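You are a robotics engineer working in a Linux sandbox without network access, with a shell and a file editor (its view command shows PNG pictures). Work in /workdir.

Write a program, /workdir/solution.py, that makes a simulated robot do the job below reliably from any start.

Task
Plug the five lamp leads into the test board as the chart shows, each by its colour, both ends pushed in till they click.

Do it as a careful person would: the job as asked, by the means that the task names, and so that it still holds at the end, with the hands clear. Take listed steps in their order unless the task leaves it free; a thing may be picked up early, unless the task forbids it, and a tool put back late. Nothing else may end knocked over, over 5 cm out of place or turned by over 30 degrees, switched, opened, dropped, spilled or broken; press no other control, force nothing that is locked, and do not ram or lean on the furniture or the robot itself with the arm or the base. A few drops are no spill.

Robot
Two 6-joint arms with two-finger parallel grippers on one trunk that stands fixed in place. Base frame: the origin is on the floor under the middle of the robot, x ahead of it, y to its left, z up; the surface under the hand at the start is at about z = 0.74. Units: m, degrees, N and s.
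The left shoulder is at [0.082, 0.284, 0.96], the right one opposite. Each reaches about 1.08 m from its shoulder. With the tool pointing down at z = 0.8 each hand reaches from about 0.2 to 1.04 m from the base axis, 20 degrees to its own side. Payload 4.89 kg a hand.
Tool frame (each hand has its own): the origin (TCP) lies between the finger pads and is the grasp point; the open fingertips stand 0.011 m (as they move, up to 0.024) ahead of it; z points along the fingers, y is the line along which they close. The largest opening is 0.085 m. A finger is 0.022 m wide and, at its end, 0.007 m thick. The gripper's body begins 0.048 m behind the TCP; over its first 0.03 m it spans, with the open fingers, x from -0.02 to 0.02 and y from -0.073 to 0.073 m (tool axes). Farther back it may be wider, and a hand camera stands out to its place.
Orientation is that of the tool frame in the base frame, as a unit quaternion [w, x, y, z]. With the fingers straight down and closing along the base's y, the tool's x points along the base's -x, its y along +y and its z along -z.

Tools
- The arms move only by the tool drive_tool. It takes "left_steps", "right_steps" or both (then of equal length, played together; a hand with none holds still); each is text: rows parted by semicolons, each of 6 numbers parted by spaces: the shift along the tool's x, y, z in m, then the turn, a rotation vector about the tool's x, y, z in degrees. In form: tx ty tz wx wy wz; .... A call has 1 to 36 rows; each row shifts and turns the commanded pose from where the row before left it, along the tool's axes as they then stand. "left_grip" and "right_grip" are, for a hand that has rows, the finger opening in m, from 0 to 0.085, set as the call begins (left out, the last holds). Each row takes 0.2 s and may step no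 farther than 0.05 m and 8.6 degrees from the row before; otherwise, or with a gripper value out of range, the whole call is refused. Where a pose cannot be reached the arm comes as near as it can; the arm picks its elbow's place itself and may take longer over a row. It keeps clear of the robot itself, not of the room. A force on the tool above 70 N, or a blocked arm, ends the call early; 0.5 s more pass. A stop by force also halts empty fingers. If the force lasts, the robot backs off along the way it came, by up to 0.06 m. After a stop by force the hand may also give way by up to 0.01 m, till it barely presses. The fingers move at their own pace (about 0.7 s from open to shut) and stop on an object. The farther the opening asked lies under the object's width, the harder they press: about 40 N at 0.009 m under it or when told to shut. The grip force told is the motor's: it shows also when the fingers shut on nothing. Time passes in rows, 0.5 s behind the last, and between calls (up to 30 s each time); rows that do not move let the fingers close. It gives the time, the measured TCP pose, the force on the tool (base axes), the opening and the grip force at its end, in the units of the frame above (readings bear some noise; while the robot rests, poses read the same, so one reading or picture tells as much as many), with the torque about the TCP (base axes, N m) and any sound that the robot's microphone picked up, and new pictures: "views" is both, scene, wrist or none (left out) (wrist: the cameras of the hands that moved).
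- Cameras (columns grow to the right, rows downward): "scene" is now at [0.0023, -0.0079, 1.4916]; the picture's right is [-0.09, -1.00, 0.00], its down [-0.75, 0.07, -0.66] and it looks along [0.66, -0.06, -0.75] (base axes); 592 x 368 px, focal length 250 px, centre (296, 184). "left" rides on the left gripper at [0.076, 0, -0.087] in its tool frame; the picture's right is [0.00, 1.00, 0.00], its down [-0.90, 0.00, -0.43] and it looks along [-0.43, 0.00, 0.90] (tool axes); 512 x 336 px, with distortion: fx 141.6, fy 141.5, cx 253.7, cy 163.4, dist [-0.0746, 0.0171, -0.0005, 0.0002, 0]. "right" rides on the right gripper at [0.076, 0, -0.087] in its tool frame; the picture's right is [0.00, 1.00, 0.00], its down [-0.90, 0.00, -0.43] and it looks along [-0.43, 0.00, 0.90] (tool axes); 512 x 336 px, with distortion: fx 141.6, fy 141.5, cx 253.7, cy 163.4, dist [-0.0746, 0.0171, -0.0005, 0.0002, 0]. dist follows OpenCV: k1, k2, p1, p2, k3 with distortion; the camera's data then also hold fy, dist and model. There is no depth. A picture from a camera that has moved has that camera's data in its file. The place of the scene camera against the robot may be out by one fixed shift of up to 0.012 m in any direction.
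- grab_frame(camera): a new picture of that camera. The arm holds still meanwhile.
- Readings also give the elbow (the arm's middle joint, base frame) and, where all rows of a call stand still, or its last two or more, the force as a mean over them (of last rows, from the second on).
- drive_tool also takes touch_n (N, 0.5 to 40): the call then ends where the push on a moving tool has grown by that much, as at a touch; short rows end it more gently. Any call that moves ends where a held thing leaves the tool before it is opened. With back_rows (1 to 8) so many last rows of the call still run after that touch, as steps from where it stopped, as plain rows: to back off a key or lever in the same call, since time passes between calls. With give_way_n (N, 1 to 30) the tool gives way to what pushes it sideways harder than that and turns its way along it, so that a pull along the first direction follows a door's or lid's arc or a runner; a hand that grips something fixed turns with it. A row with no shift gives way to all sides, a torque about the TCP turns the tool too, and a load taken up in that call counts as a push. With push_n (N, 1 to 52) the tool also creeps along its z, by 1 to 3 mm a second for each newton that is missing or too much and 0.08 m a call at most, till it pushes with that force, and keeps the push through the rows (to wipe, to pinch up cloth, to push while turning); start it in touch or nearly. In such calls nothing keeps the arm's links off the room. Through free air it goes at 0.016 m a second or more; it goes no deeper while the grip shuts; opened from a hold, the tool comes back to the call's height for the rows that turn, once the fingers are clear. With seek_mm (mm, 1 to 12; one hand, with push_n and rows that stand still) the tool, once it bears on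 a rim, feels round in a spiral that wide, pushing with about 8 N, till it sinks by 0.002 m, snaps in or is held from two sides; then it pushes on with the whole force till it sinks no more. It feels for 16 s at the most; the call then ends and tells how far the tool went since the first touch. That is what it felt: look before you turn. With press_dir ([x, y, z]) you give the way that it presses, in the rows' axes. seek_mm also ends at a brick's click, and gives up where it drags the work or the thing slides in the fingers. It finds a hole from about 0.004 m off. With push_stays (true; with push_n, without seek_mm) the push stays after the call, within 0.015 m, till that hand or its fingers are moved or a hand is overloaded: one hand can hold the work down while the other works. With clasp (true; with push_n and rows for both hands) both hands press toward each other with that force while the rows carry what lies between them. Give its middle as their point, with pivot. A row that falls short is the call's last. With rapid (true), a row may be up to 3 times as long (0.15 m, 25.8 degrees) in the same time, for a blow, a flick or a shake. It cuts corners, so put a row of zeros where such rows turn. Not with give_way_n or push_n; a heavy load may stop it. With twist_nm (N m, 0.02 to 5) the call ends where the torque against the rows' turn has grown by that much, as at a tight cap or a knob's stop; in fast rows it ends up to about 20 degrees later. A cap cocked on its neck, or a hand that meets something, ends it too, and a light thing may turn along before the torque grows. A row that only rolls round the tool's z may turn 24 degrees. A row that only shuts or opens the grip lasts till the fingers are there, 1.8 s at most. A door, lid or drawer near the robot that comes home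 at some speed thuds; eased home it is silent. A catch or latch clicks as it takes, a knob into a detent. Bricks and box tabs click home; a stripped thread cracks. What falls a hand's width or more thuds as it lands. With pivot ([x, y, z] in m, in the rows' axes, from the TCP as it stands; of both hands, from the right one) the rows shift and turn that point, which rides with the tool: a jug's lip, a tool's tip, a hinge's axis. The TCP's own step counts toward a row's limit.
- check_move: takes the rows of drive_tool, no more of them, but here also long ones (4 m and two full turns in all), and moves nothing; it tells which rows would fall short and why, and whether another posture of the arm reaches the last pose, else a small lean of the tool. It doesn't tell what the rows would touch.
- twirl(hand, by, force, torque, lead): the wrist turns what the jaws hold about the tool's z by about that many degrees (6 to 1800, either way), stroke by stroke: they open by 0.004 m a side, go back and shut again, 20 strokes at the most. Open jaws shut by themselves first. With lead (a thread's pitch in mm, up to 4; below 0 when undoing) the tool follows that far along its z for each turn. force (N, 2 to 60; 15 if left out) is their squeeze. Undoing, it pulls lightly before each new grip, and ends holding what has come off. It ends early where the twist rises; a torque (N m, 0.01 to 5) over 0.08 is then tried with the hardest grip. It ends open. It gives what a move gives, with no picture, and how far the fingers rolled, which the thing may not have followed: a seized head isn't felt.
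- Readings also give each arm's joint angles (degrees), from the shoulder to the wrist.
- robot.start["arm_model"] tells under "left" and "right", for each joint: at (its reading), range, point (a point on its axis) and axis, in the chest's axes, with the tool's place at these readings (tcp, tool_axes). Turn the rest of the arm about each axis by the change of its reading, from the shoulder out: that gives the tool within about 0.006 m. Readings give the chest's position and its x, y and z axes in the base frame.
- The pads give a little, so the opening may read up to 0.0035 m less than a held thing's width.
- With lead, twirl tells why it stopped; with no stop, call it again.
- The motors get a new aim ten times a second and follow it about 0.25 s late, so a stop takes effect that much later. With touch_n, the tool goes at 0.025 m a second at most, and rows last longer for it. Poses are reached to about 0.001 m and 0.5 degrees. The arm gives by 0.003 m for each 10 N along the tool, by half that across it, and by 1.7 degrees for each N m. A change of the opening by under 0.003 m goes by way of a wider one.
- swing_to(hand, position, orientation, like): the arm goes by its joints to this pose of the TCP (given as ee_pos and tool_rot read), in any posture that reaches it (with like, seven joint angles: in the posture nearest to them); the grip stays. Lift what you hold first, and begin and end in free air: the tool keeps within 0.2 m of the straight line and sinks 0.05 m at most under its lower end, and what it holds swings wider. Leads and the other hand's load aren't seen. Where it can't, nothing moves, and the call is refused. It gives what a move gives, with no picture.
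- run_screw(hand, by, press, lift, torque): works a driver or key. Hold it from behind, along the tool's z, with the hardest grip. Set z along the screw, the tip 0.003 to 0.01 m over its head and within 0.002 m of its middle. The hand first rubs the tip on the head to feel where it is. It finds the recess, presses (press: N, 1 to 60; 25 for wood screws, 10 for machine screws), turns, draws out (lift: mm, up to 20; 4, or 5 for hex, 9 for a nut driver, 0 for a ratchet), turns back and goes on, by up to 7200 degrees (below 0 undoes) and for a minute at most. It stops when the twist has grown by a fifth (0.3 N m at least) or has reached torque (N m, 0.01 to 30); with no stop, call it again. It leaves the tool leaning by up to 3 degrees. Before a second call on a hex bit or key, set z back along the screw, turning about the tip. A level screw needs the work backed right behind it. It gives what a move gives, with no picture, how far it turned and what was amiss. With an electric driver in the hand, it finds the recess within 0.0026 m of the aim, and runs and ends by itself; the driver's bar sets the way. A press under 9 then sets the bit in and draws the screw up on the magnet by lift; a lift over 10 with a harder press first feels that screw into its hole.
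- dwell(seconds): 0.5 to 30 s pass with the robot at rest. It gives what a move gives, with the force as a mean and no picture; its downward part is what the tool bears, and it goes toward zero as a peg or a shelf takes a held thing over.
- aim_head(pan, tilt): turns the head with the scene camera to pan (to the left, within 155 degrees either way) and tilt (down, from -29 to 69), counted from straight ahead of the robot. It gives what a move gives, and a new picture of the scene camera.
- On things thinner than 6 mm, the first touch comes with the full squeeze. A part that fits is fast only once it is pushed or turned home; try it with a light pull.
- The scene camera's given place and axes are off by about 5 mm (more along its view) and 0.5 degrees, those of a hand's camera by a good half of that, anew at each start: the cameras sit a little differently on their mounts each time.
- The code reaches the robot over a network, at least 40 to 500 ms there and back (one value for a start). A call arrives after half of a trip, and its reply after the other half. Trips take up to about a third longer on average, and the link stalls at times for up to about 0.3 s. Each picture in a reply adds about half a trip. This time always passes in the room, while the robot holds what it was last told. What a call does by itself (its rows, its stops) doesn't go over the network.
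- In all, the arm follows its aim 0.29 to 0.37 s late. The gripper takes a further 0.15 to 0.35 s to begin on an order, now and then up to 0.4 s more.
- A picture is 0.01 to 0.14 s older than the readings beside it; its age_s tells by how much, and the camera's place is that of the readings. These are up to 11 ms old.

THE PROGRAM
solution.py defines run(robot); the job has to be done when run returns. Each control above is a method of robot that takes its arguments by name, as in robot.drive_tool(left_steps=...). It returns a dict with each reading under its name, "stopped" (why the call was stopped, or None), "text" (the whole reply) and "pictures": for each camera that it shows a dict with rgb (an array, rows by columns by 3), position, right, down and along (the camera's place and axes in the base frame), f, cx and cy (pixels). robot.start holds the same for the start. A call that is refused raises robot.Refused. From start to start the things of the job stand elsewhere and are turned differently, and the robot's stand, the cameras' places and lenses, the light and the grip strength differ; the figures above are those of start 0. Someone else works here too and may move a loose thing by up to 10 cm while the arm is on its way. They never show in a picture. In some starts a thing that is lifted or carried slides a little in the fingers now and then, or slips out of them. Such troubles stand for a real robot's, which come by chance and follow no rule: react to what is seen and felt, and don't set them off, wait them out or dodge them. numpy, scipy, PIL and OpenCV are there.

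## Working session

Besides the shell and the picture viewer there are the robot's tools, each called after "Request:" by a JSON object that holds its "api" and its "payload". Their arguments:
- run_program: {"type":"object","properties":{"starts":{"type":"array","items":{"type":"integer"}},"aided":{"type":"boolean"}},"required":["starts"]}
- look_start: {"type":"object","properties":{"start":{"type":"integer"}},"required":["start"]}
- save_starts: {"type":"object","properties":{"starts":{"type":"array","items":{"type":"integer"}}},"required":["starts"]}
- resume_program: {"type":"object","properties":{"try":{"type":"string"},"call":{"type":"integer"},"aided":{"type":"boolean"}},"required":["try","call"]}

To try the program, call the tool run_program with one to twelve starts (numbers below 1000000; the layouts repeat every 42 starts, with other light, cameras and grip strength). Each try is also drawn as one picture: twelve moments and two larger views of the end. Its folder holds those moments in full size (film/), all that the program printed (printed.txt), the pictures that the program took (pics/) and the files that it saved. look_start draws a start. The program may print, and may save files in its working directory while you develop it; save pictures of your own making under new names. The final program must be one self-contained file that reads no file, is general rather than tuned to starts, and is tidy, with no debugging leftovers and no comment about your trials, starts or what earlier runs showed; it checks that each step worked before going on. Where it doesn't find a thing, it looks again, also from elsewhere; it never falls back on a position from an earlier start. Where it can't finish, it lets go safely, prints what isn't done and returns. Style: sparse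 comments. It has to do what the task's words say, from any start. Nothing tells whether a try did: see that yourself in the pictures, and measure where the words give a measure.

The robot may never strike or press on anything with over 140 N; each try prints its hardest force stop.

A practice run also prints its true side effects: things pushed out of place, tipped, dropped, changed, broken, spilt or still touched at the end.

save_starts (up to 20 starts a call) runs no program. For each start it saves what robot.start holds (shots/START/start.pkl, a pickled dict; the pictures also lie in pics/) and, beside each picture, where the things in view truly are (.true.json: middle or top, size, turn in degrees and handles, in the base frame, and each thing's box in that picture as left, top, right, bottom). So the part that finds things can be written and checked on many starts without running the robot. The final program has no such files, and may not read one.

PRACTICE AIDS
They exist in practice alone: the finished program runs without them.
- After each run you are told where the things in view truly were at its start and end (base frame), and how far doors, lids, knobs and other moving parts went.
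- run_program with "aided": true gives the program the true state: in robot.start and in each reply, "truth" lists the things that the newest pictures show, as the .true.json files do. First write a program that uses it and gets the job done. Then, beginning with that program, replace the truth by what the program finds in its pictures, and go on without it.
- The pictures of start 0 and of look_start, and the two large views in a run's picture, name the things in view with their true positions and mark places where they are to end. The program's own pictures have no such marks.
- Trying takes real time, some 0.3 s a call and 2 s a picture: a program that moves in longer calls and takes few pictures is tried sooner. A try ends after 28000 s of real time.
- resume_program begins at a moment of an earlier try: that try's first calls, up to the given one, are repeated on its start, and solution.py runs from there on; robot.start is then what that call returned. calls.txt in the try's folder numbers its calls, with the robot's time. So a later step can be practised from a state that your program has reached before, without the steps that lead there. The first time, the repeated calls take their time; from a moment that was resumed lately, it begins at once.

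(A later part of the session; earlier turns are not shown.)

```bash
cd /workdir/dev; sed -n 1,290p parts/p6_job.py
```

```text
# ---------------------------------------------------------------- the job

KEYS = list(itertools.product(COLOURS, ("flat", "holder")))
SURVEY_SPOTS = [(-0.09, 0.3), (0.16, 0.3), (0.16, -0.3), (-0.09, -0.3)]
SEARCH_SPOTS = SURVEY_SPOTS + [(0.0, 0.1), (0.0, -0.1), (-0.17, 0.08), (-0.17, -0.08), (0.125, 0.08), (0.125, -0.08),
                               (-0.1, 0.48), (0.15, 0.46), (-0.1, -0.5), (0.15, -0.5)]
LIKELY, SURE = 0.3, 0.42
RISE_ALLOWED = {"holder": 0.0018, "flat": 0.0006}
# Round sockets from the middle outward, each with the one that goes before it, so that no cable arches over a free socket.
GOES_AFTER = {3: None, 4: 3, 2: None, 1: 2, 0: 1}


def name(key):
    return f"{key[0]} {key[1]} plug"


class Job:
    def __init__(self, robot):
        self.robot, self.room, self.readings = robot, Room(), dict(robot.start)
        self.arms = [Arm(robot, hand, self.room, self.readings) for hand in HANDS]
        self.arms[0].other, self.arms[1].other = self.arms[::-1]
        self.scene_shift = np.zeros(3)
        self.columns = {}
        self.holding = None
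        self.under = {}
        self.doubted = set()
        self.trust = collections.Counter()
        self.failures = collections.Counter()

    # -------- seeing

    def scene(self):
        for arm in self.arms:
            arm.park(0.085)
        picture = self.robot.grab_frame(camera="scene")["pictures"]["scene"]
        return View(picture, camera_pose(picture).moved(self.scene_shift))

    def look_at(self, target, distance, wanted, **wishes):
        """A picture by the arm that is at work or, failing that, by the other."""
        side = self.room.board.local(target)[1]
        for arm in sorted(self.arms, key=lambda arm: -SIDE[arm.name] * side - 0.12 * (not arm.parked)):
            if len(arm.viewpoints(target, distance + 0.04)[0]):
                arm.other.park()
                view = arm.look_at(target, distance, wanted, **wishes)
                if view:
                    return view
        return None

    def find_board(self):
        room = self.room
        for pan, tilt in ((None, None), (0, 45), (20, 50), (-20, 50), (0, 60)):
            if pan is not None:
                self.robot.aim_head(pan=pan, tilt=tilt)
            view = self.scene()
            rough, match = find_board(view)
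            if match > 0.35:
                break
        else:
            raise Setback("the test board was not found")
        room.board = rough
        self.find_chart(view)
        views = {hand: [] for hand in HANDS}
        for distance in (0.18, 0.22):
            for arm in self.arms:
                for yaw, slope in ((0, 0.0), (60, 0.6), (180, 0.6), (300, 0.6)):
                    p, R, sight, joints = arm.viewpoints(room.board.p, distance)
                    unlike = np.min([norm(R[..., 1] - view.tool.R[:, 1]) for view in views[arm.name]] + [np.full(len(p), 0.9)], 0)
                    if len(p):
                        effort = np.abs(joints - arm.joints).max(1)
                        i = np.argmax(sight @ unit(slope * heading(yaw) - UP) + 0.15 * unlike - 0.0005 * effort)
                        arm.travel(Pose(p[i], R[i]), 0.085)
                        views[arm.name].append(arm.look())
                arm.park()
            board, mounts, miss = calibrate(views, {arm.name: arm.mount for arm in self.arms}, rough)
            if miss < 0.3:
                break
        else:
            raise Setback("the board's sockets could not be measured")
        room.board, room.table, self.scene_shift = board, board.p[2] - BOARD_HEIGHT, board.p - rough.p
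        for arm in self.arms:
            arm.mount = mounts[arm.name]

    def find_chart(self, view):
        """Finds the chart near where it last stood, or else anywhere behind the board."""
        room = self.room
        if room.chart is not None:
            place, match = find_chart([view], np.r_[room.chart.p[:2], azimuth(room.chart.R[:, 0])][None])
        if room.chart is None or match < 0.5:
            places = grid(np.arange(0.1, 0.33, 0.014), np.arange(-0.25, 0.251, 0.011), np.arange(-25, 26, 5))
            place, match = find_chart([view], places + np.r_[room.board.p[:2], azimuth(room.board.R[:, 0])])
        if match > 0.4:
            room.chart = chart_pose(place)
        elif room.chart is None:
            raise Setback("the chart was not found")

    def survey(self):
        view = self.scene()
        self.find_chart(view)
        self.room.ground = Ground(view, self.room.board)
        return view

    def read_chart(self):
        chart = self.room.chart
        for distance, aside in ((0.195, 0.0), (0.24, 0.3), (0.24, -0.3), (0.16, 0.0)):
            view = self.look_at(chart @ [0.15, 0, 0.08], distance, aside * chart.R[:, 1] - chart.R[:, 2])
            if view:
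                shifts = grid(*[np.arange(-3, 4) * step for step in (0.006, 0.006, 1.5)])
                place, match = find_chart([view], np.r_[chart.p[:2], azimuth(chart.R[:, 0])] + shifts)
                self.columns = match > 0.4 and read_chart(view, chart_pose(place))
                if self.columns:
                    return
        self.columns = read_chart(self.survey(), self.room.chart)
        if not self.columns:
            raise Setback("the chart could not be read")

    def socket(self, key):
        """Where the middle of the plug is when it is pushed home."""
        return self.room.board @ [ROW[key[1]], COLUMNS[self.columns[key]], PLUG_HALF[key[1]][2]]

    def place(self, key, pose):
        room = self.room
        room.plugs[key] = pose
        if partner(key) in room.plugs:
            room.wires[key[0]] = cable_curve(pose, room.plugs[partner(key)], room.table)

    def spot(self, clues, key, centre, reach, lifts=(0.0,), places=(False, True)):
        """The likeliest pose of the plug within reach of the centre, sought on the bare table first, and each view's score."""
        best = None, np.zeros(len(clues))
        for anywhere in places:
            seeds = plug_seeds(clues[0], key, self.room, centre, reach, lifts if anywhere else (0.0,), anywhere)
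            if partner(key) in self.room.seated:
                seeds = seeds[norm(seeds[:, :3] - self.socket(partner(key))) < 0.3]
            best = max([best] + plug_candidates(clues, key, self.room, seeds), key=lambda found: found[1].mean())
            if best[1].mean() > 0.5:
                break
        return best

    def find_leads(self):
        best = collections.defaultdict(lambda: LIKELY)
        for u, v in SURVEY_SPOTS:
            target = self.room.board @ [u, v, 0.01 - BOARD_HEIGHT]
            view = self.look_at(target, 0.21, -UP)
            clues = view and [Clues(view)]
            for key in KEYS if view else ():
                pose, scores = self.spot(clues, key, target, 0.24, places=[False])
                if scores[0] > best[key]:
                    best[key] = scores[0]
                    self.place(key, pose)

    def measure(self, key, guess, reach, lifts=(0.0,)):
        """Looks at the plug from two sides; returns its pose and the clues, or None if it is not there."""
        across = unit(np.cross(UP, guess.R[:, 2] + 0.01 * X))
        across *= np.sign(across @ (self.room.board.p - guess.p))
        first = self.look_at(guess.p, 0.15, 0.3 * across - UP)
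        if first is None:
            return None
        clues = [Clues(first)]
        pose, scores = self.spot(clues, key, guess.p, reach, lifts)
        if scores[0] < LIKELY:
            return None
        for side in (-0.55, 0.5, 0.0):
            wanted = side * across - 0.6 * (side == 0) * level(pose.R[:, 2]) - UP
            view = self.look_at(pose.p, 0.14, wanted, apart=[c.view for c in clues[-2:]])
            if view is None:
                break
            clues.append(Clues(view))
            near = [c for c in clues if norm(pose.p - c.view.pose.p) < 0.22] or clues
            ray, row = unit(pose.p - clues[0].view.pose.p), plug_row(pose)
            changes = grid(np.arange(-0.06, 0.031, 0.003), (0, 180), (0, -25, 25))
            seeds = [row + np.r_[s * ray, yaw, dip, 0] for s, yaw, dip in changes]
            seeds = np.r_[seeds, plug_seeds(clues[-1], key, self.room, pose.p, 0.03)]
            pose, scores = fit_plug(near, key, self.room, seeds)
            if len(near) > 1 and np.sort(scores)[-2] > LIKELY and np.sort(scores)[-2:].mean() > SURE:
                return pose, near
        return None

    def locate(self, key):
        """Finds the plug, looking farther afield if need be; returns the cables that lie round it."""
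        room = self.room
        guesses = [room.plugs[key]] if key in room.plugs else []
        found = guesses and self.measure(key, guesses[0], 0.2)
        if not found:
            near = room.plugs.get(key) or room.plugs.get(partner(key)) or room.board
            spots = [room.board @ [u, v, 0.01 - BOARD_HEIGHT * (abs(u) > BOARD_HALF[0] or abs(v) > BOARD_HALF[1])]
                     for u, v in SEARCH_SPOTS]
            if partner(key) in room.seated:
                spots = [spot for spot in spots if norm(spot - self.socket(partner(key))) < 0.38]
            for spot in sorted(spots, key=lambda spot: norm(spot - near.p)):
                view = self.look_at(spot, 0.2, -UP)
                pose, scores = self.spot([Clues(view)], key, spot, 0.2, (0.0, 0.04)) if view else (None, [0])
                found = scores[0] > LIKELY and self.measure(key, pose, 0.05, (0.0, 0.04))
                if found:
                    break
            else:
                raise Setback(f"the {name(key)} was not found")
        pose, clues = found
        self.place(key, pose)
        for other in set(KEYS) - room.seated - {key}:
            there, scores = self.spot(clues, other, pose.p, 0.09)
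            if scores.mean() > SURE:
                self.place(other, there)
            elif other in room.plugs and norm(room.plugs[other].p - pose.p) < 0.02:
                del room.plugs[other]
        if partner(key) not in room.seated:
            other = room.plugs.get(partner(key))
            if other is None or not 0.2 < norm(other.p - pose.p) < 0.32:
                self.place(partner(key), lying(pose.p - 0.29 * unit(level(pose.R[:, 2])), azimuth(-pose.R[:, 2]), room.table))
        return stray_cables(clues, key, pose, room)

    def look_along(self, colour):
        """Follows a loose lead from its flat plug to its holder; returns the colour of a lead that lies on it, if any."""
        room = self.room
        plug, far = room.plugs[colour, "flat"], room.plugs[colour, "holder"].p
        way = unit(unit(level(far - plug.p)) - 1.5 * level(plug.R[:, 2]))
        view = self.look_at(plug.p + 0.13 * way, 0.18, -UP, wide=way)
        if view is None:
            return None
        clues = Clues(view)
        course, _ = follow_cable(clues, colour, plug, CABLE + 0.038)
        if view.sample(clues.paint[colour] * view.free, course[None, -100:]).mean() > 0.5 and norm(level(course[-12] - far)) > 0.03:
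            self.place((colour, "holder"), lying(course[-12], azimuth(course[-1] - course[-25]), room.table))
        return lead_on_top(clues, colour, course, room)

    def fit_in_view(self, arm, key, expected):
        """The plug's pose near where it is expected, by the hand's own camera, and the match."""
        clues = Clues(arm.look())
        tool, spread = arm.pose.R, np.array([0.003, 0.003, 0.003, 4.0])

        def poses(x):
            return expected.p + x[:, :3] @ tool.T, turn(tool[:, 1], x[:, 3]) @ expected.R

        def score(x):
            return clues.likeness(key, *poses(x)) - 0.02 * norm(x / spread)

        seeds = np.r_[np.zeros((1, 4)), np.random.default_rng(0).normal(size=(1500, 4)) * spread]
        x, match = climb(score, seeds, 0.4 * spread, 10, climbers=8, tries=160)
        p, R = poses(x[None])
        return Pose(p[0], R[0]), match

    def slide(self, plan):
        """How far the held plug has slid toward its nose, by the hand's own camera, and the match."""
        expected, slides = plan.arm.pose @ plan.grasp.held.inv(), np.arange(-0.009, 0.0091, 0.0005)
        p, R = expected @ (slides[:, None] * UP), np.tile(expected.R, (len(slides), 1, 1))
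        match = Clues(plan.arm.look()).likeness(plan.key, p, R)
        best = np.argmax(match - (4 if plan.grasp.camera > 0 else 30) * np.abs(slides))
        TRACE("in hand", plan.key, slides[best] * 1000, match[best])
        return slides[best], match[best]

    # -------- handling

    def take(self, plan):
        arm, key, grasp, room = plan.arm, plan.key, plan.grasp, self.room
        plug = room.plugs[key]
        at = plug @ grasp.taken
        arm.other.park()
        arm.travel(at.moved(0.045 * UP), grasp.opening)
        seen, match = self.fit_in_view(arm, key, plug)
        sight = unit(plug.p - (arm.pose @ arm.mount).p)
        TRACE("hover", key, match, plug.local(seen.p))
        if match < 0.25 or norm(np.cross(seen.p - plug.p, sight)) > 0.003:
            raise Setback(f"the {name(key)} is not where it was")
        arm.approach(at, 0.016 * UP, touch_n=10)
        arm.go([], grip=0.0, rest=5)
        TRACE("gap", arm.gap, grasp.width)
        if not 0.011 < arm.gap < 0.0285:
            raise Setback(f"the grip on the {name(key)} is {arm.gap * 1000:.0f} mm wide")
        self.holding = plan
        arm.go([at.moved(0.045 * UP)], step=0.012)
        self.check_hold(plan)
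        if plan.seat and abs(arm.gap - grasp.width) > 0.003:
            raise Setback(f"the {name(key)} is held askew")

    def check_hold(self, plan):
        if plan.arm.gap < 0.011:
            raise Setback(f"the {name(plan.key)} slipped out of the fingers")

    def carry(self, plan):
        arm, key, room = plan.arm, plan.key, self.room
        tied = partner(key) in room.seated
        among = room.seated and box_distance(room.board.local(room.wires[key[0]])[:, :2], BOARD_HALF).min() < 0.015
        for leg in plan.legs:
            try:
                arm.go(leg, step=0.025, spin=7, **({"touch_n": 6} if tied or among else {}))
            finally:
                room.plugs[key] = arm.pose @ plan.grasp.held.inv()
            self.check_hold(plan)
        if not tied:
            loose_end = plan.end.p + (TRAIL if plan.seat else 0.29) * heading(plan.trail)
            room.plugs[partner(key)] = lying(loose_end, plan.trail, room.table)
```

```bash
cd /workdir/dev; sed -n 290,564p parts/p6_job.py; cat rec.py dbg.py
```

```text
    def let_go(self, arm, opening):
        """Opens the fingers and feels the hand's way out from among the cables."""
        room = self.room
        arm.go([], grip=opening, rest=4)
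        self.holding = None
        inside = [key for key, pose in room.plugs.items() if norm(pose.p - arm.aim.p) < 0.03]
        cables = room.seated and box_distance(room.board.local(arm.aim.p)[:2], BOARD_HALF) < 0.03
        height = room.table + (0.17 if cables else 0.07)
        back, side = -arm.aim.R[:, 2], arm.aim.R[:, 1]
        outward = unit(level(back))
        for aside in (0.04 * back, 0.02 * UP, -0.03 * outward + 0.01 * UP, 0.04 * outward, 0.03 * side, -0.03 * side):
            start = arm.aim
            out = start.moved(aside)
            way = [out, out.moved(max(height - out.p[2], 0) * UP)]
            if arm.kinematics.solve(*stack(way[1:]))[1][0] < 2:
                way[1] = within_reach(arm, start, way[1:], start, (0.0, 0.03, 0.06))[0]
            if arm.passable(start, way, opening, 0.0, inside):
                stopped = arm.drive(way, step=0.015, **({"touch_n": 4} if cables else {}))["stopped"]
                if not stopped:
                    return
                TRACE("snag", aside, arm.read("force"), stopped)
                arm.drive([arm.aim.toward(start, min(1.0, 0.02 / max(arm.aim.gap(start)[0], 0.001)))], step=0.01)
        arm.drive([arm.aim.moved(max(height - arm.aim.p[2], 0.02) * UP)], step=0.01)

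    def finger_room(self, arm):
        """How far the fingertips are over the board."""
        points, margins = hand_points(arm.gap)
        return (arm.pose @ points[margins == 0])[:, 2].min() - self.room.board.p[2]

    def hold_higher(self, plan):
        plan.arm.go([], grip=plan.grasp.width + 0.008, rest=3)
        plan.arm.drive([plan.end.moved(0.004 * UP)], step=0.002, spin=3, rest=2, touch_n=10)
        plan.arm.go([], grip=0.0, rest=5)

    def rock(self, plan, angle):
        """Rocks a plug that has stuck in its socket away from the hand and pushes on."""
        arm, mouth = plan.arm, plan.seat @ [0, 0, PLUG_HALF[plan.key[1]][2]]
        rocking = turn(np.cross(-plan.end.R[:, 2], UP), angle)
        goal = Pose(mouth + rocking @ (arm.aim.p - mouth), rocking @ arm.aim.R)
        _, space, clear = arm.check(*stack([goal.moved(0.005 * UP)]), arm.gap, [plan.key])
        if space[0] > 1 and clear[0] > 0:
            arm.drive([goal], step=0.003, spin=2, rest=2)
        TRACE("rock", angle, space[0], clear[0], self.finger_room(arm))
        if self.finger_room(arm) < 0.001:
            self.hold_higher(plan)
            self.check_hold(plan)
        arm.push(1)

    def insert(self, plan, seek):
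        """Pushes the held plug into the socket below it; tells whether it clicked."""
        arm, sounds = plan.arm, self.room.sounds
        sounds["snap"] = 0
        arm.push(seek)
        TRACE("depth", (arm.pose.p - plan.end.p) * 1000)
        smooth = sounds["snap"] > 0
        if not smooth:
            self.check_hold(plan)
            slide, match = self.slide(plan)
            offset = arm.pose.p - plan.end.p
            askew = np.clip(np.degrees(offset @ unit(level(-plan.end.R[:, 2])) / 0.025), -12, 12)
            for angle in (askew, 8, -15):
                if match > LIKELY and offset[2] - slide < NOSE[plan.key[1]] - 0.0035 and not sounds["snap"]:
                    self.rock(plan, angle)
        # The latch takes a little before the plug is right home.
        if sounds["snap"] and (not smooth or self.finger_room(arm) < 0.0002):
            TRACE("again", smooth, self.finger_room(arm))
            self.hold_higher(plan)
            arm.push(1)
        return sounds["snap"] > 0

    def finish(self, plan):
        self.room.seated.add(plan.key)
        self.trust[plan.key] = min(self.trust[plan.key] + 1, 2)
        self.place(plan.key, plan.seat)
        self.let_go(plan.arm, plan.grasp.width + 0.012)

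    def push_home(self, plan):
        arm, key = plan.arm, plan.key
        for seek in (5, 9):
            slide, match = self.slide(plan)
            if match < LIKELY and self.failures[key[0]] < 3:
                raise Setback(f"the {name(key)} has turned in the fingers")
            arm.approach(plan.end.moved((NOSE[key[1]] + slide + 0.004) * UP), 0.01 * UP, touch_n=10)
            self.check_hold(plan)
            if self.insert(plan, seek):
                return self.finish(plan)
            arm.go([arm.aim.moved(0.02 * UP), plan.end.moved(0.04 * UP)], step=0.008, rest=2)
            self.check_hold(plan)
        raise Setback(f"the {name(key)} did not click in")

    def press_again(self, key):
        """Feels for a plug that did not look home in its socket, and pushes it down."""
        plan = plan_pressing(self.arms, key, self.socket(key), self.toll(key[0]))
        if plan is None:
            raise Setback(f"no way to reach the {name(key)} in its socket")
        TRACE("plan", plan)
        arm, at = plan.arm, plan.end.moved(0.003 * UP)
        self.failures[key[0], arm.name, plan.grasp.slant, plan.grasp.camera] += 1
        arm.other.park()
        arm.travel(at.moved(-0.06 * at.R[:, 2]), plan.grasp.opening, floor=self.room.table + 0.2)
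        arm.approach(at, -0.015 * at.R[:, 2], touch_n=8)
        arm.go([], grip=0.0, rest=5)
        if arm.gap < 0.011:
            self.room.seated.discard(key)
            self.trust[key] = 0
        if abs(arm.gap - plan.grasp.width) > 0.003:
            raise Setback(f"the grip on the {name(key)} is {arm.gap * 1000:.0f} mm wide")
        if self.trust[key]:
            arm.push(1)
        else:
            self.insert(plan, 1)
        self.finish(plan)

    def lay_down(self, plan):
        plan.arm.drive([plan.end], step=0.008, touch_n=5)
        self.place(plan.key, plan.arm.pose @ plan.grasp.held.inv())
        self.let_go(plan.arm, plan.arm.gap + 0.016)

    def toll(self, colour):
        """The extra cost of an arm that has far to come and of a hold that has been tried."""
        return lambda arm, grasp: 3 * arm.parked + 6 * self.failures[colour, arm.name, grasp.slant, grasp.camera]

    def advance(self, colour):
        """Plugs in one more end of the lead or, if none can be taken so, lays the lead out better."""
        self.survey()
        below = [low for low, top in self.under.items() if top == colour]
        self.under = {low: top for low, top in self.under.items() if colour not in (low, top)}
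        ends = [key for key in KEYS if key[0] == colour and key not in self.room.seated]
        for key in ends[::-1] if self.failures[colour] % 4 == 3 else ends:
            strays, plan = self.locate(key), None
            if len(ends) == 2 and key[1] == "flat" and self.failures[colour, "covered"] < 3:
                cover = self.look_along(colour)
                # Shade is easily taken for the black lead, so a finding the other way round counts first.
                if cover and not (cover == "black" and cover in below):
                    self.under[colour] = cover
                    self.failures[colour, "covered"] += 1
                    return
            if len(ends) == 1 or key[1] == "flat" and (self.ready(colour) or not below):
                plan = plan_seating(self.arms, key, self.socket(key), strays, self.toll(colour))
            plan = plan or plan_moving(self.arms, key, strays, self.toll(colour))
            if plan:
                break
        else:
            raise Setback(f"no way to take the {colour} lead")
        TRACE("plan", plan)
        try:
            self.take(plan)
            self.carry(plan)
            if plan.seat:
                self.push_home(plan)
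            else:
                self.lay_down(plan)
                self.failures[colour] += 1
        except Setback:
            self.failures[colour, plan.arm.name, plan.grasp.slant, plan.grasp.camera] += 1
            raise

    def free_hands(self):
        """Lays down what is held and draws the hands back."""
        plan = self.holding
        if plan and plan.arm.gap > 0.011:
            arm = plan.arm
            self.room.plugs[plan.key] = arm.pose @ plan.grasp.held.inv()
            laying = first_workable(plan.key, layings(arm, plan.key, plan.grasp, 0.0), arm.aim.moved(-0.03 * UP))
            try:
                if laying:
                    self.carry(laying)
                    self.lay_down(laying)
            except Setback as setback:
                print(f"While laying the lead down, {setback}.")
            if self.holding:
                arm.drive([arm.aim.moved(UP * (self.room.table + 0.03 - arm.aim.p[2]))], step=0.01, touch_n=5)
        for arm in self.arms:
            if arm.read("grip_force") > 5 or arm.aim.p[2] < self.room.table + 0.06:
                self.let_go(arm, max(arm.gap, min(arm.gap + 0.012, 0.04), 0.02))
        if self.holding or plan and self.room.plugs[plan.key].p[2] > self.room.table + 0.06:
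            fallen = self.room.plugs[plan.key]
            self.place(plan.key, lying(fallen.p, azimuth(fallen.R[:, 2]), self.room.table))
        self.holding = None

    def rise(self, key, clues):
        """How much higher than its seat the plug stands in the views that show it from the side; None if it is not seen there."""
        seat = self.room.plugs[key]
        clues = [c for c in clues if unit(c.view.pose.p - seat.p)[2] < 0.9]

        def scores(x):
            R = exp_rot(level(x))
            p = seat.p + 0.02 * (R @ UP - UP) + x * UP
            return np.array([c.likeness(key, p, R @ seat.R, False) for c in clues] + [0 * x[:, 0]])

        def total(x):
            return norm(np.maximum(scores(x), 0).T) - 5 * norm(level(x)) ** 2

        seeds = grid((-0.05, 0, 0.05), (-0.05, 0, 0.05), np.arange(-0.003, 0.009, 0.0005))
        x, _ = climb(total, seeds, np.array([0.02, 0.02, 0.0005]), 5, climbers=4, tries=64)
        TRACE("inspect", key, scores(x[None])[:-1, 0], x[2] * 1000)
        return x[2] if scores(x[None]).max() > 0.28 else None

    def inspect(self):
        """Looks at every plug in its socket and notes those that do not look home, most strictly if one was heard to pop out."""
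        room, clues = self.room, []
        if room.sounds.pop("pop", 0):
            self.trust.clear()

        def home(key):
            rise = self.rise(key, clues)
            return self.trust[key] > 1 if rise is None else rise < RISE_ALLOWED[key[1]] + 0.0015 * self.trust[key]

        for v, across in ((0.07, -0.5), (0.0, 0.0), (-0.07, 0.5)):
            view = self.look_at(room.board @ [0, v, 0.02], 0.16, room.board.R @ [1, across, -0.85])
            clues += [Clues(view)] if view else []
        for key in sorted(room.seated):
            for way in (-65, 65, None):
                if home(key):
                    break
                view = way and self.look_at(room.plugs[key].p, 0.14, room.board.R @ heading(way) - 0.8 * UP)
                clues += [Clues(view)] if view else []
            else:
                print(f"The {name(key)} does not look home.")
                self.doubted.add(key)

    def ready(self, colour):
        before = GOES_AFTER[self.columns[colour, "holder"]]
        return all(key in self.room.seated for key in KEYS if self.columns[key[0], "holder"] == before)

    def next_colour(self):
        """The lead to work on: a half-plugged one, the next in order that lies free, or one that lies on it."""
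        def rank(colour):
            seated = sum((colour, kind) in self.room.seated for kind in PLUG_HALF)
            order = list(GOES_AFTER).index(self.columns[colour, "holder"])
            return self.failures[colour] // 5, -seated, not self.ready(colour), colour in self.under, order

        colour = min({colour for colour, _ in set(KEYS) - self.room.seated}, key=rank, default=None)
        for _ in COLOURS:
            colour = self.under.get(colour, colour)
        return colour

    def work(self):
        self.find_board()
        self.survey()
        self.read_chart()
        self.find_leads()
        for _ in range(50):
            colour = self.next_colour()
            try:
                if self.doubted:
                    self.press_again(self.doubted.pop())
                elif colour and not self.room.sounds["pop"]:
                    self.advance(colour)
                else:
                    self.inspect()
                    if not colour and not self.doubted:
                        return
            except Setback as setback:
                print(f"Setback: {setback}.")
                self.failures[colour] += 1
                self.free_hands()
        self.inspect()


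def run(robot):
    job = Job(robot)
    try:
        job.work()
    except Setback as setback:
        print(f"Giving up: {setback}.")
    try:
        job.free_hands()
        for arm in job.arms:
            arm.park()
    except Setback as setback:
        print(f"The hands could not be drawn back: {setback}.")
    missing = [name(key) for key in KEYS if key not in job.room.seated - job.doubted]
    print("Not plugged in: " + ", ".join(missing) + "." if missing else "All five leads are plugged in.")
import pickle, time as _time
class Rec:
    """dev only: logs replies"""
    def __init__(s,robot):
        s._r=robot; s.start=robot.start; s.Refused=robot.Refused; s._last=dict(robot.start); s._n=0; s.tag=''; s.truth={t['name']:t for t in robot.start.get('truth') or []}
        pickle.dump({k:v for k,v in robot.start.items() if k!='pictures'},open('start.pkl','wb'))
    def __getattr__(s,name):
        f=getattr(s._r,name)
        def call(**kw):
            r=f(**kw); s._n+=1
            s._last.update({k:v for k,v in r.items() if k!='pictures'})
            if r.get('truth'): s.truth.update({t['name']:t for t in r['truth']})
            for c,p in (r.get('pictures') or {}).items():
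                pickle.dump(dict(pic=p,last=dict(s._last),truth=r.get('truth'),cam=c,tag=s.tag),open('v%03d_%s.pkl'%(s._n,c),'wb'))
            with open('log.txt','a') as o:
                h='left' if 'left_steps' in kw else 'right' if 'right_steps' in kw else None
                o.write('%d %s %s '%(s._n,s.tag,name)+str({k:v for k,v in kw.items() if not k.endswith('steps')}))
                if h: o.write(' %s rows %d t %s %s F %s gap %s/%s J %s %s %s'%(h,kw[h+'_steps'].count(';')+1,r['t'],r[h+'_ee_pos'],r[h+'_force'],r[h+'_finger_gap'],r[h+'_grip_force'],r[h+'_joint angles'],r['stopped'] or '',r.get('heard','')))
                if 'short' in r.get('text',''): o.write(' TEXT '+r['text'][:300].replace('\n',' '))
                o.write('\n')
            return r
        return call
np.set_printoptions(precision=4,suppress=True,linewidth=200)
_run=run; _J=[None]; _t0=_time.time()
def TRACE(*a):
    j=_J[0]; r=j.robot
    if a[0]=='plan':
        p=a[1]; g=p.grasp; P=j.room.plugs[p.key]; B=j.room.board
        t=r.truth.get(p.key[0]+{'holder':' holder plug','flat':' banded flat plug'}[p.key[1]])
        e=(P.local(np.array(t['centre']))-[0,0,NOSE[p.key[1]]/2])*1000 if t else np.zeros(3)
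        r.tag='%s_%s'%p.key
        a=('PLAN',*p.key,'at',(P.p-B.p).round(3),(plug_row(P)[3:].round() if P.R[2,2]>-0.99 else 0),"err",e.round(1),p.arm.name,'roll',g.roll,'slant',g.slant,'cam',g.camera,'c%.0f'%g.cost,'lean %.0f'%azimuth(-p.end.R[:,2]),'trail',p.trail,'SEAT' if p.seat else 'MOVE %s'%(p.end.p-B.p).round(2))
    a=[round(float(x),3) if isinstance(x,(float,np.floating)) else x[29:70] if isinstance(x,str) and x.startswith('stopped in') else x for x in a]
    print('[%d %.0f %.0f %.0f]'%(r._n,r._last['t'],_time.time()-_t0,_time.process_time()),*a,flush=True)
def _wrap(name,tag):
    f=getattr(Job,name)
    def g(self,*a,**k):
        old=self.robot.tag; self.robot.tag=tag(*a) if callable(tag) else tag
        try: return f(self,*a,**k)
        finally: self.robot.tag=old
    setattr(Job,name,g)
_wrap('find_board','cal'); _wrap('scene','scene'); _wrap('read_chart','chart'); _wrap('find_leads','survey'); _wrap('inspect','inspect'); _wrap('locate',lambda k:'locate_%s_%s'%k)
_init=Job.__init__
def _i(self,robot): _init(self,robot); _J[0]=self
Job.__init__=_i
_fp=fit_plug
def fit_plug(clues,key,room,seeds,**k):
    P,s=_fp(clues,key,room,seeds,**k)
    if P is not None: open('fits.txt','a').write('%d %s %s n%d %s %s %s\n'%(_J[0].robot._n,_J[0].robot.tag,key,len(seeds),(P.p-room.board.p).round(4),plug_row(P)[3:].round(),s.round(2)))
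    return P,s
_adv=Job.advance
class _Cap(BaseException): pass
def _a(self,c):
    r=self.room
    if self.robot._last['t']>1650: raise _Cap()
    pickle.dump(dict(n=self.robot._n,board=(r.board.p,r.board.R),chart=(r.chart.p,r.chart.R),table=r.table,plugs={k:(v.p,v.R) for k,v in r.plugs.items()},seated=r.seated,wires=r.wires,columns=self.columns,shift=self.scene_shift,mounts=[(a.mount.p,a.mount.R) for a in self.arms]),open('state%03d.pkl'%self.robot._n,'wb'))
    return _adv(self,c)
Job.advance=_a
def run(robot):
    try: _run(Rec(robot))
    except _Cap: print('CAP; seated',len(_J[0].room.seated))
    print('real %.0f cpu %.0f'%(_time.time()-_t0,_time.process_time()))
import builtins as _b
def print(*a,**k):
    with open('trace.txt','a') as o: _b.print(*a,file=o)
    if not (isinstance(a[0],str) and a[0].startswith('[')): _b.print(*a)
```

```bash
cd /workdir/dev; cp -r parts parts_024; sh mk.sh; sed -n 245,275p parts/p3_plugs.py; cat t39.py; cat t44.py
```

```text
        scores = scores[parent] + np.where(view.sample(seen, ends[None])[0] > 0.5, line, 0.45) - 0.0007 * bend ** 2
        order = np.argsort(-scores)
        cells = np.round(np.c_[ends[:, :2] / 0.001, ways / 6])[order]
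        keep = order[np.sort(np.unique(cells, axis=0, return_index=True)[1])[:300]]
        courses, ways, scores = np.concatenate([courses[parent[keep]], ends[keep, None]], 1), ways[keep], scores[keep]
    course = np.concatenate([np.linspace(a, b, 6, endpoint=False) for a, b in zip(courses[0], courses[0, 1:])])
    return course, scores[0] * step / length


def plug_candidates(clues, key, room, seeds):
    """The best pose at each of the most promising places, with scores that also tell whether a cable of its colour leaves it."""
    batches = [clues[0].score(key, *plug_poses(seeds[i:i + 1000])) for i in range(0, len(seeds), 1000)]
    first = np.concatenate([np.zeros(0)] + batches)
    seeds, found = seeds[np.argsort(-first)[:(first > 0.05).sum()]], []
    while len(seeds) and len(found) < 8:
        here = norm(seeds[:, :3] - seeds[0, :3]) < 0.022
        pose, scores = fit_plug(clues, key, room, seeds[here][:100], rounds=9)
        found.append((pose, scores + 0.35 * (follow_cable(clues[0], key[0], pose, 0.06)[1] - 0.6)))
        seeds = seeds[~here]
        if found[-1][1].mean() > 0.62:
            break
    return found


def lead_on_top(clues, colour, course, room):
    """The colour of a loose lead that lies on the flat plug of this one, or hides its course, if any."""
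    view, plug = clues.view, room.plugs[colour, "flat"]
    read = lambda image, points: view.sample(image, points[None])[0]
    top = grid(np.arange(-0.008, 0.0081, 0.002), np.arange(-0.009, 0.011, 0.002))
    top = plug.p + 0.0075 * UP + top @ [unit(np.cross(UP, plug.R[:, 2])), plug.R[:, 2]]
    around = (course[::4, None] + grid(*[np.arange(-0.018, 0.0181, 0.002)] * 2, [0])).reshape(-1, 3)
import sys,glob,pickle,numpy as np,collections,itertools
H=collections.Counter()
for d in sorted(sum([glob.glob(f'/workdir/runs/{a}_*') for a in sys.argv[1:]],[])):
    seq=collections.defaultdict(list)
    for f in sorted(glob.glob(d+'/v*.pkl')):
        r=pickle.load(open(f,'rb'))
        for t in r['truth'] or []:
            if 'plug' in t['name'] and 0.785<t['centre'][2]<0.796 and t.get('tilt',0)<30: seq[t['name']].append((int(f.split('/')[-1][1:4]),t['centre'][2],t.get('tilt',0)))
    for k,s in seq.items():
        H[k.split()[1],s[-1][1]]+=1
        if s[-1][1]>=0.788 or s[-1][1]>=0.787 and 'holder' in k and s[-1][2]>=5:
            print(d[-11:],k,[(next(g)[0],*z) for z,g in itertools.groupby(s,lambda q:q[1:])])
print(H)
import sys,glob,re,collections,numpy as np
for a in sys.argv[1:]:
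    C=collections.Counter(); M=collections.defaultdict(list); D=collections.defaultdict(list)
    for d in glob.glob(f'/workdir/runs/{a}_*'):
        for l in open(d+'/trace.txt'):
            m=re.search(r'PLAN (\w+) (\w+) .*(SEAT|MOVE)',l)
            if m: k=m.group(2); C[k,m.group(3)]+=1; first=True
            m=re.search(r'in hand \(.*\) (\S+) (\S+)',l)
            if m and first: M[k].append((float(m.group(1)),float(m.group(2)))); first=False
            if ' rock ' in l: C[k,'rock']+=1
            if ' again ' in l: C[k,'again']+=1
            if ' snag ' in l: C[k,'snag']+=1
            if 'does not look' in l: C['doubt']+=1
            if l.startswith('Setback'): C[k,re.sub(r'the \w+ \w+ plug ','',l[9:45].strip())]+=1
            m=re.search(r'depth \[(.*?)\]',l)
            if m: D[k].append(np.array(m.group(1).split(),float))
    print(a,dict(C))
    for k in M: print('  ',k,'slide',np.array(M[k]).mean(0).round(2),np.array(M[k]).std(0).round(2),'min match',np.sort(np.array(M[k])[:,1])[:3],'xy',np.hypot(*np.array(D[k])[:,:2].T).mean().round(2),'z',np.array(D[k])[:,2].mean().round(2))
```

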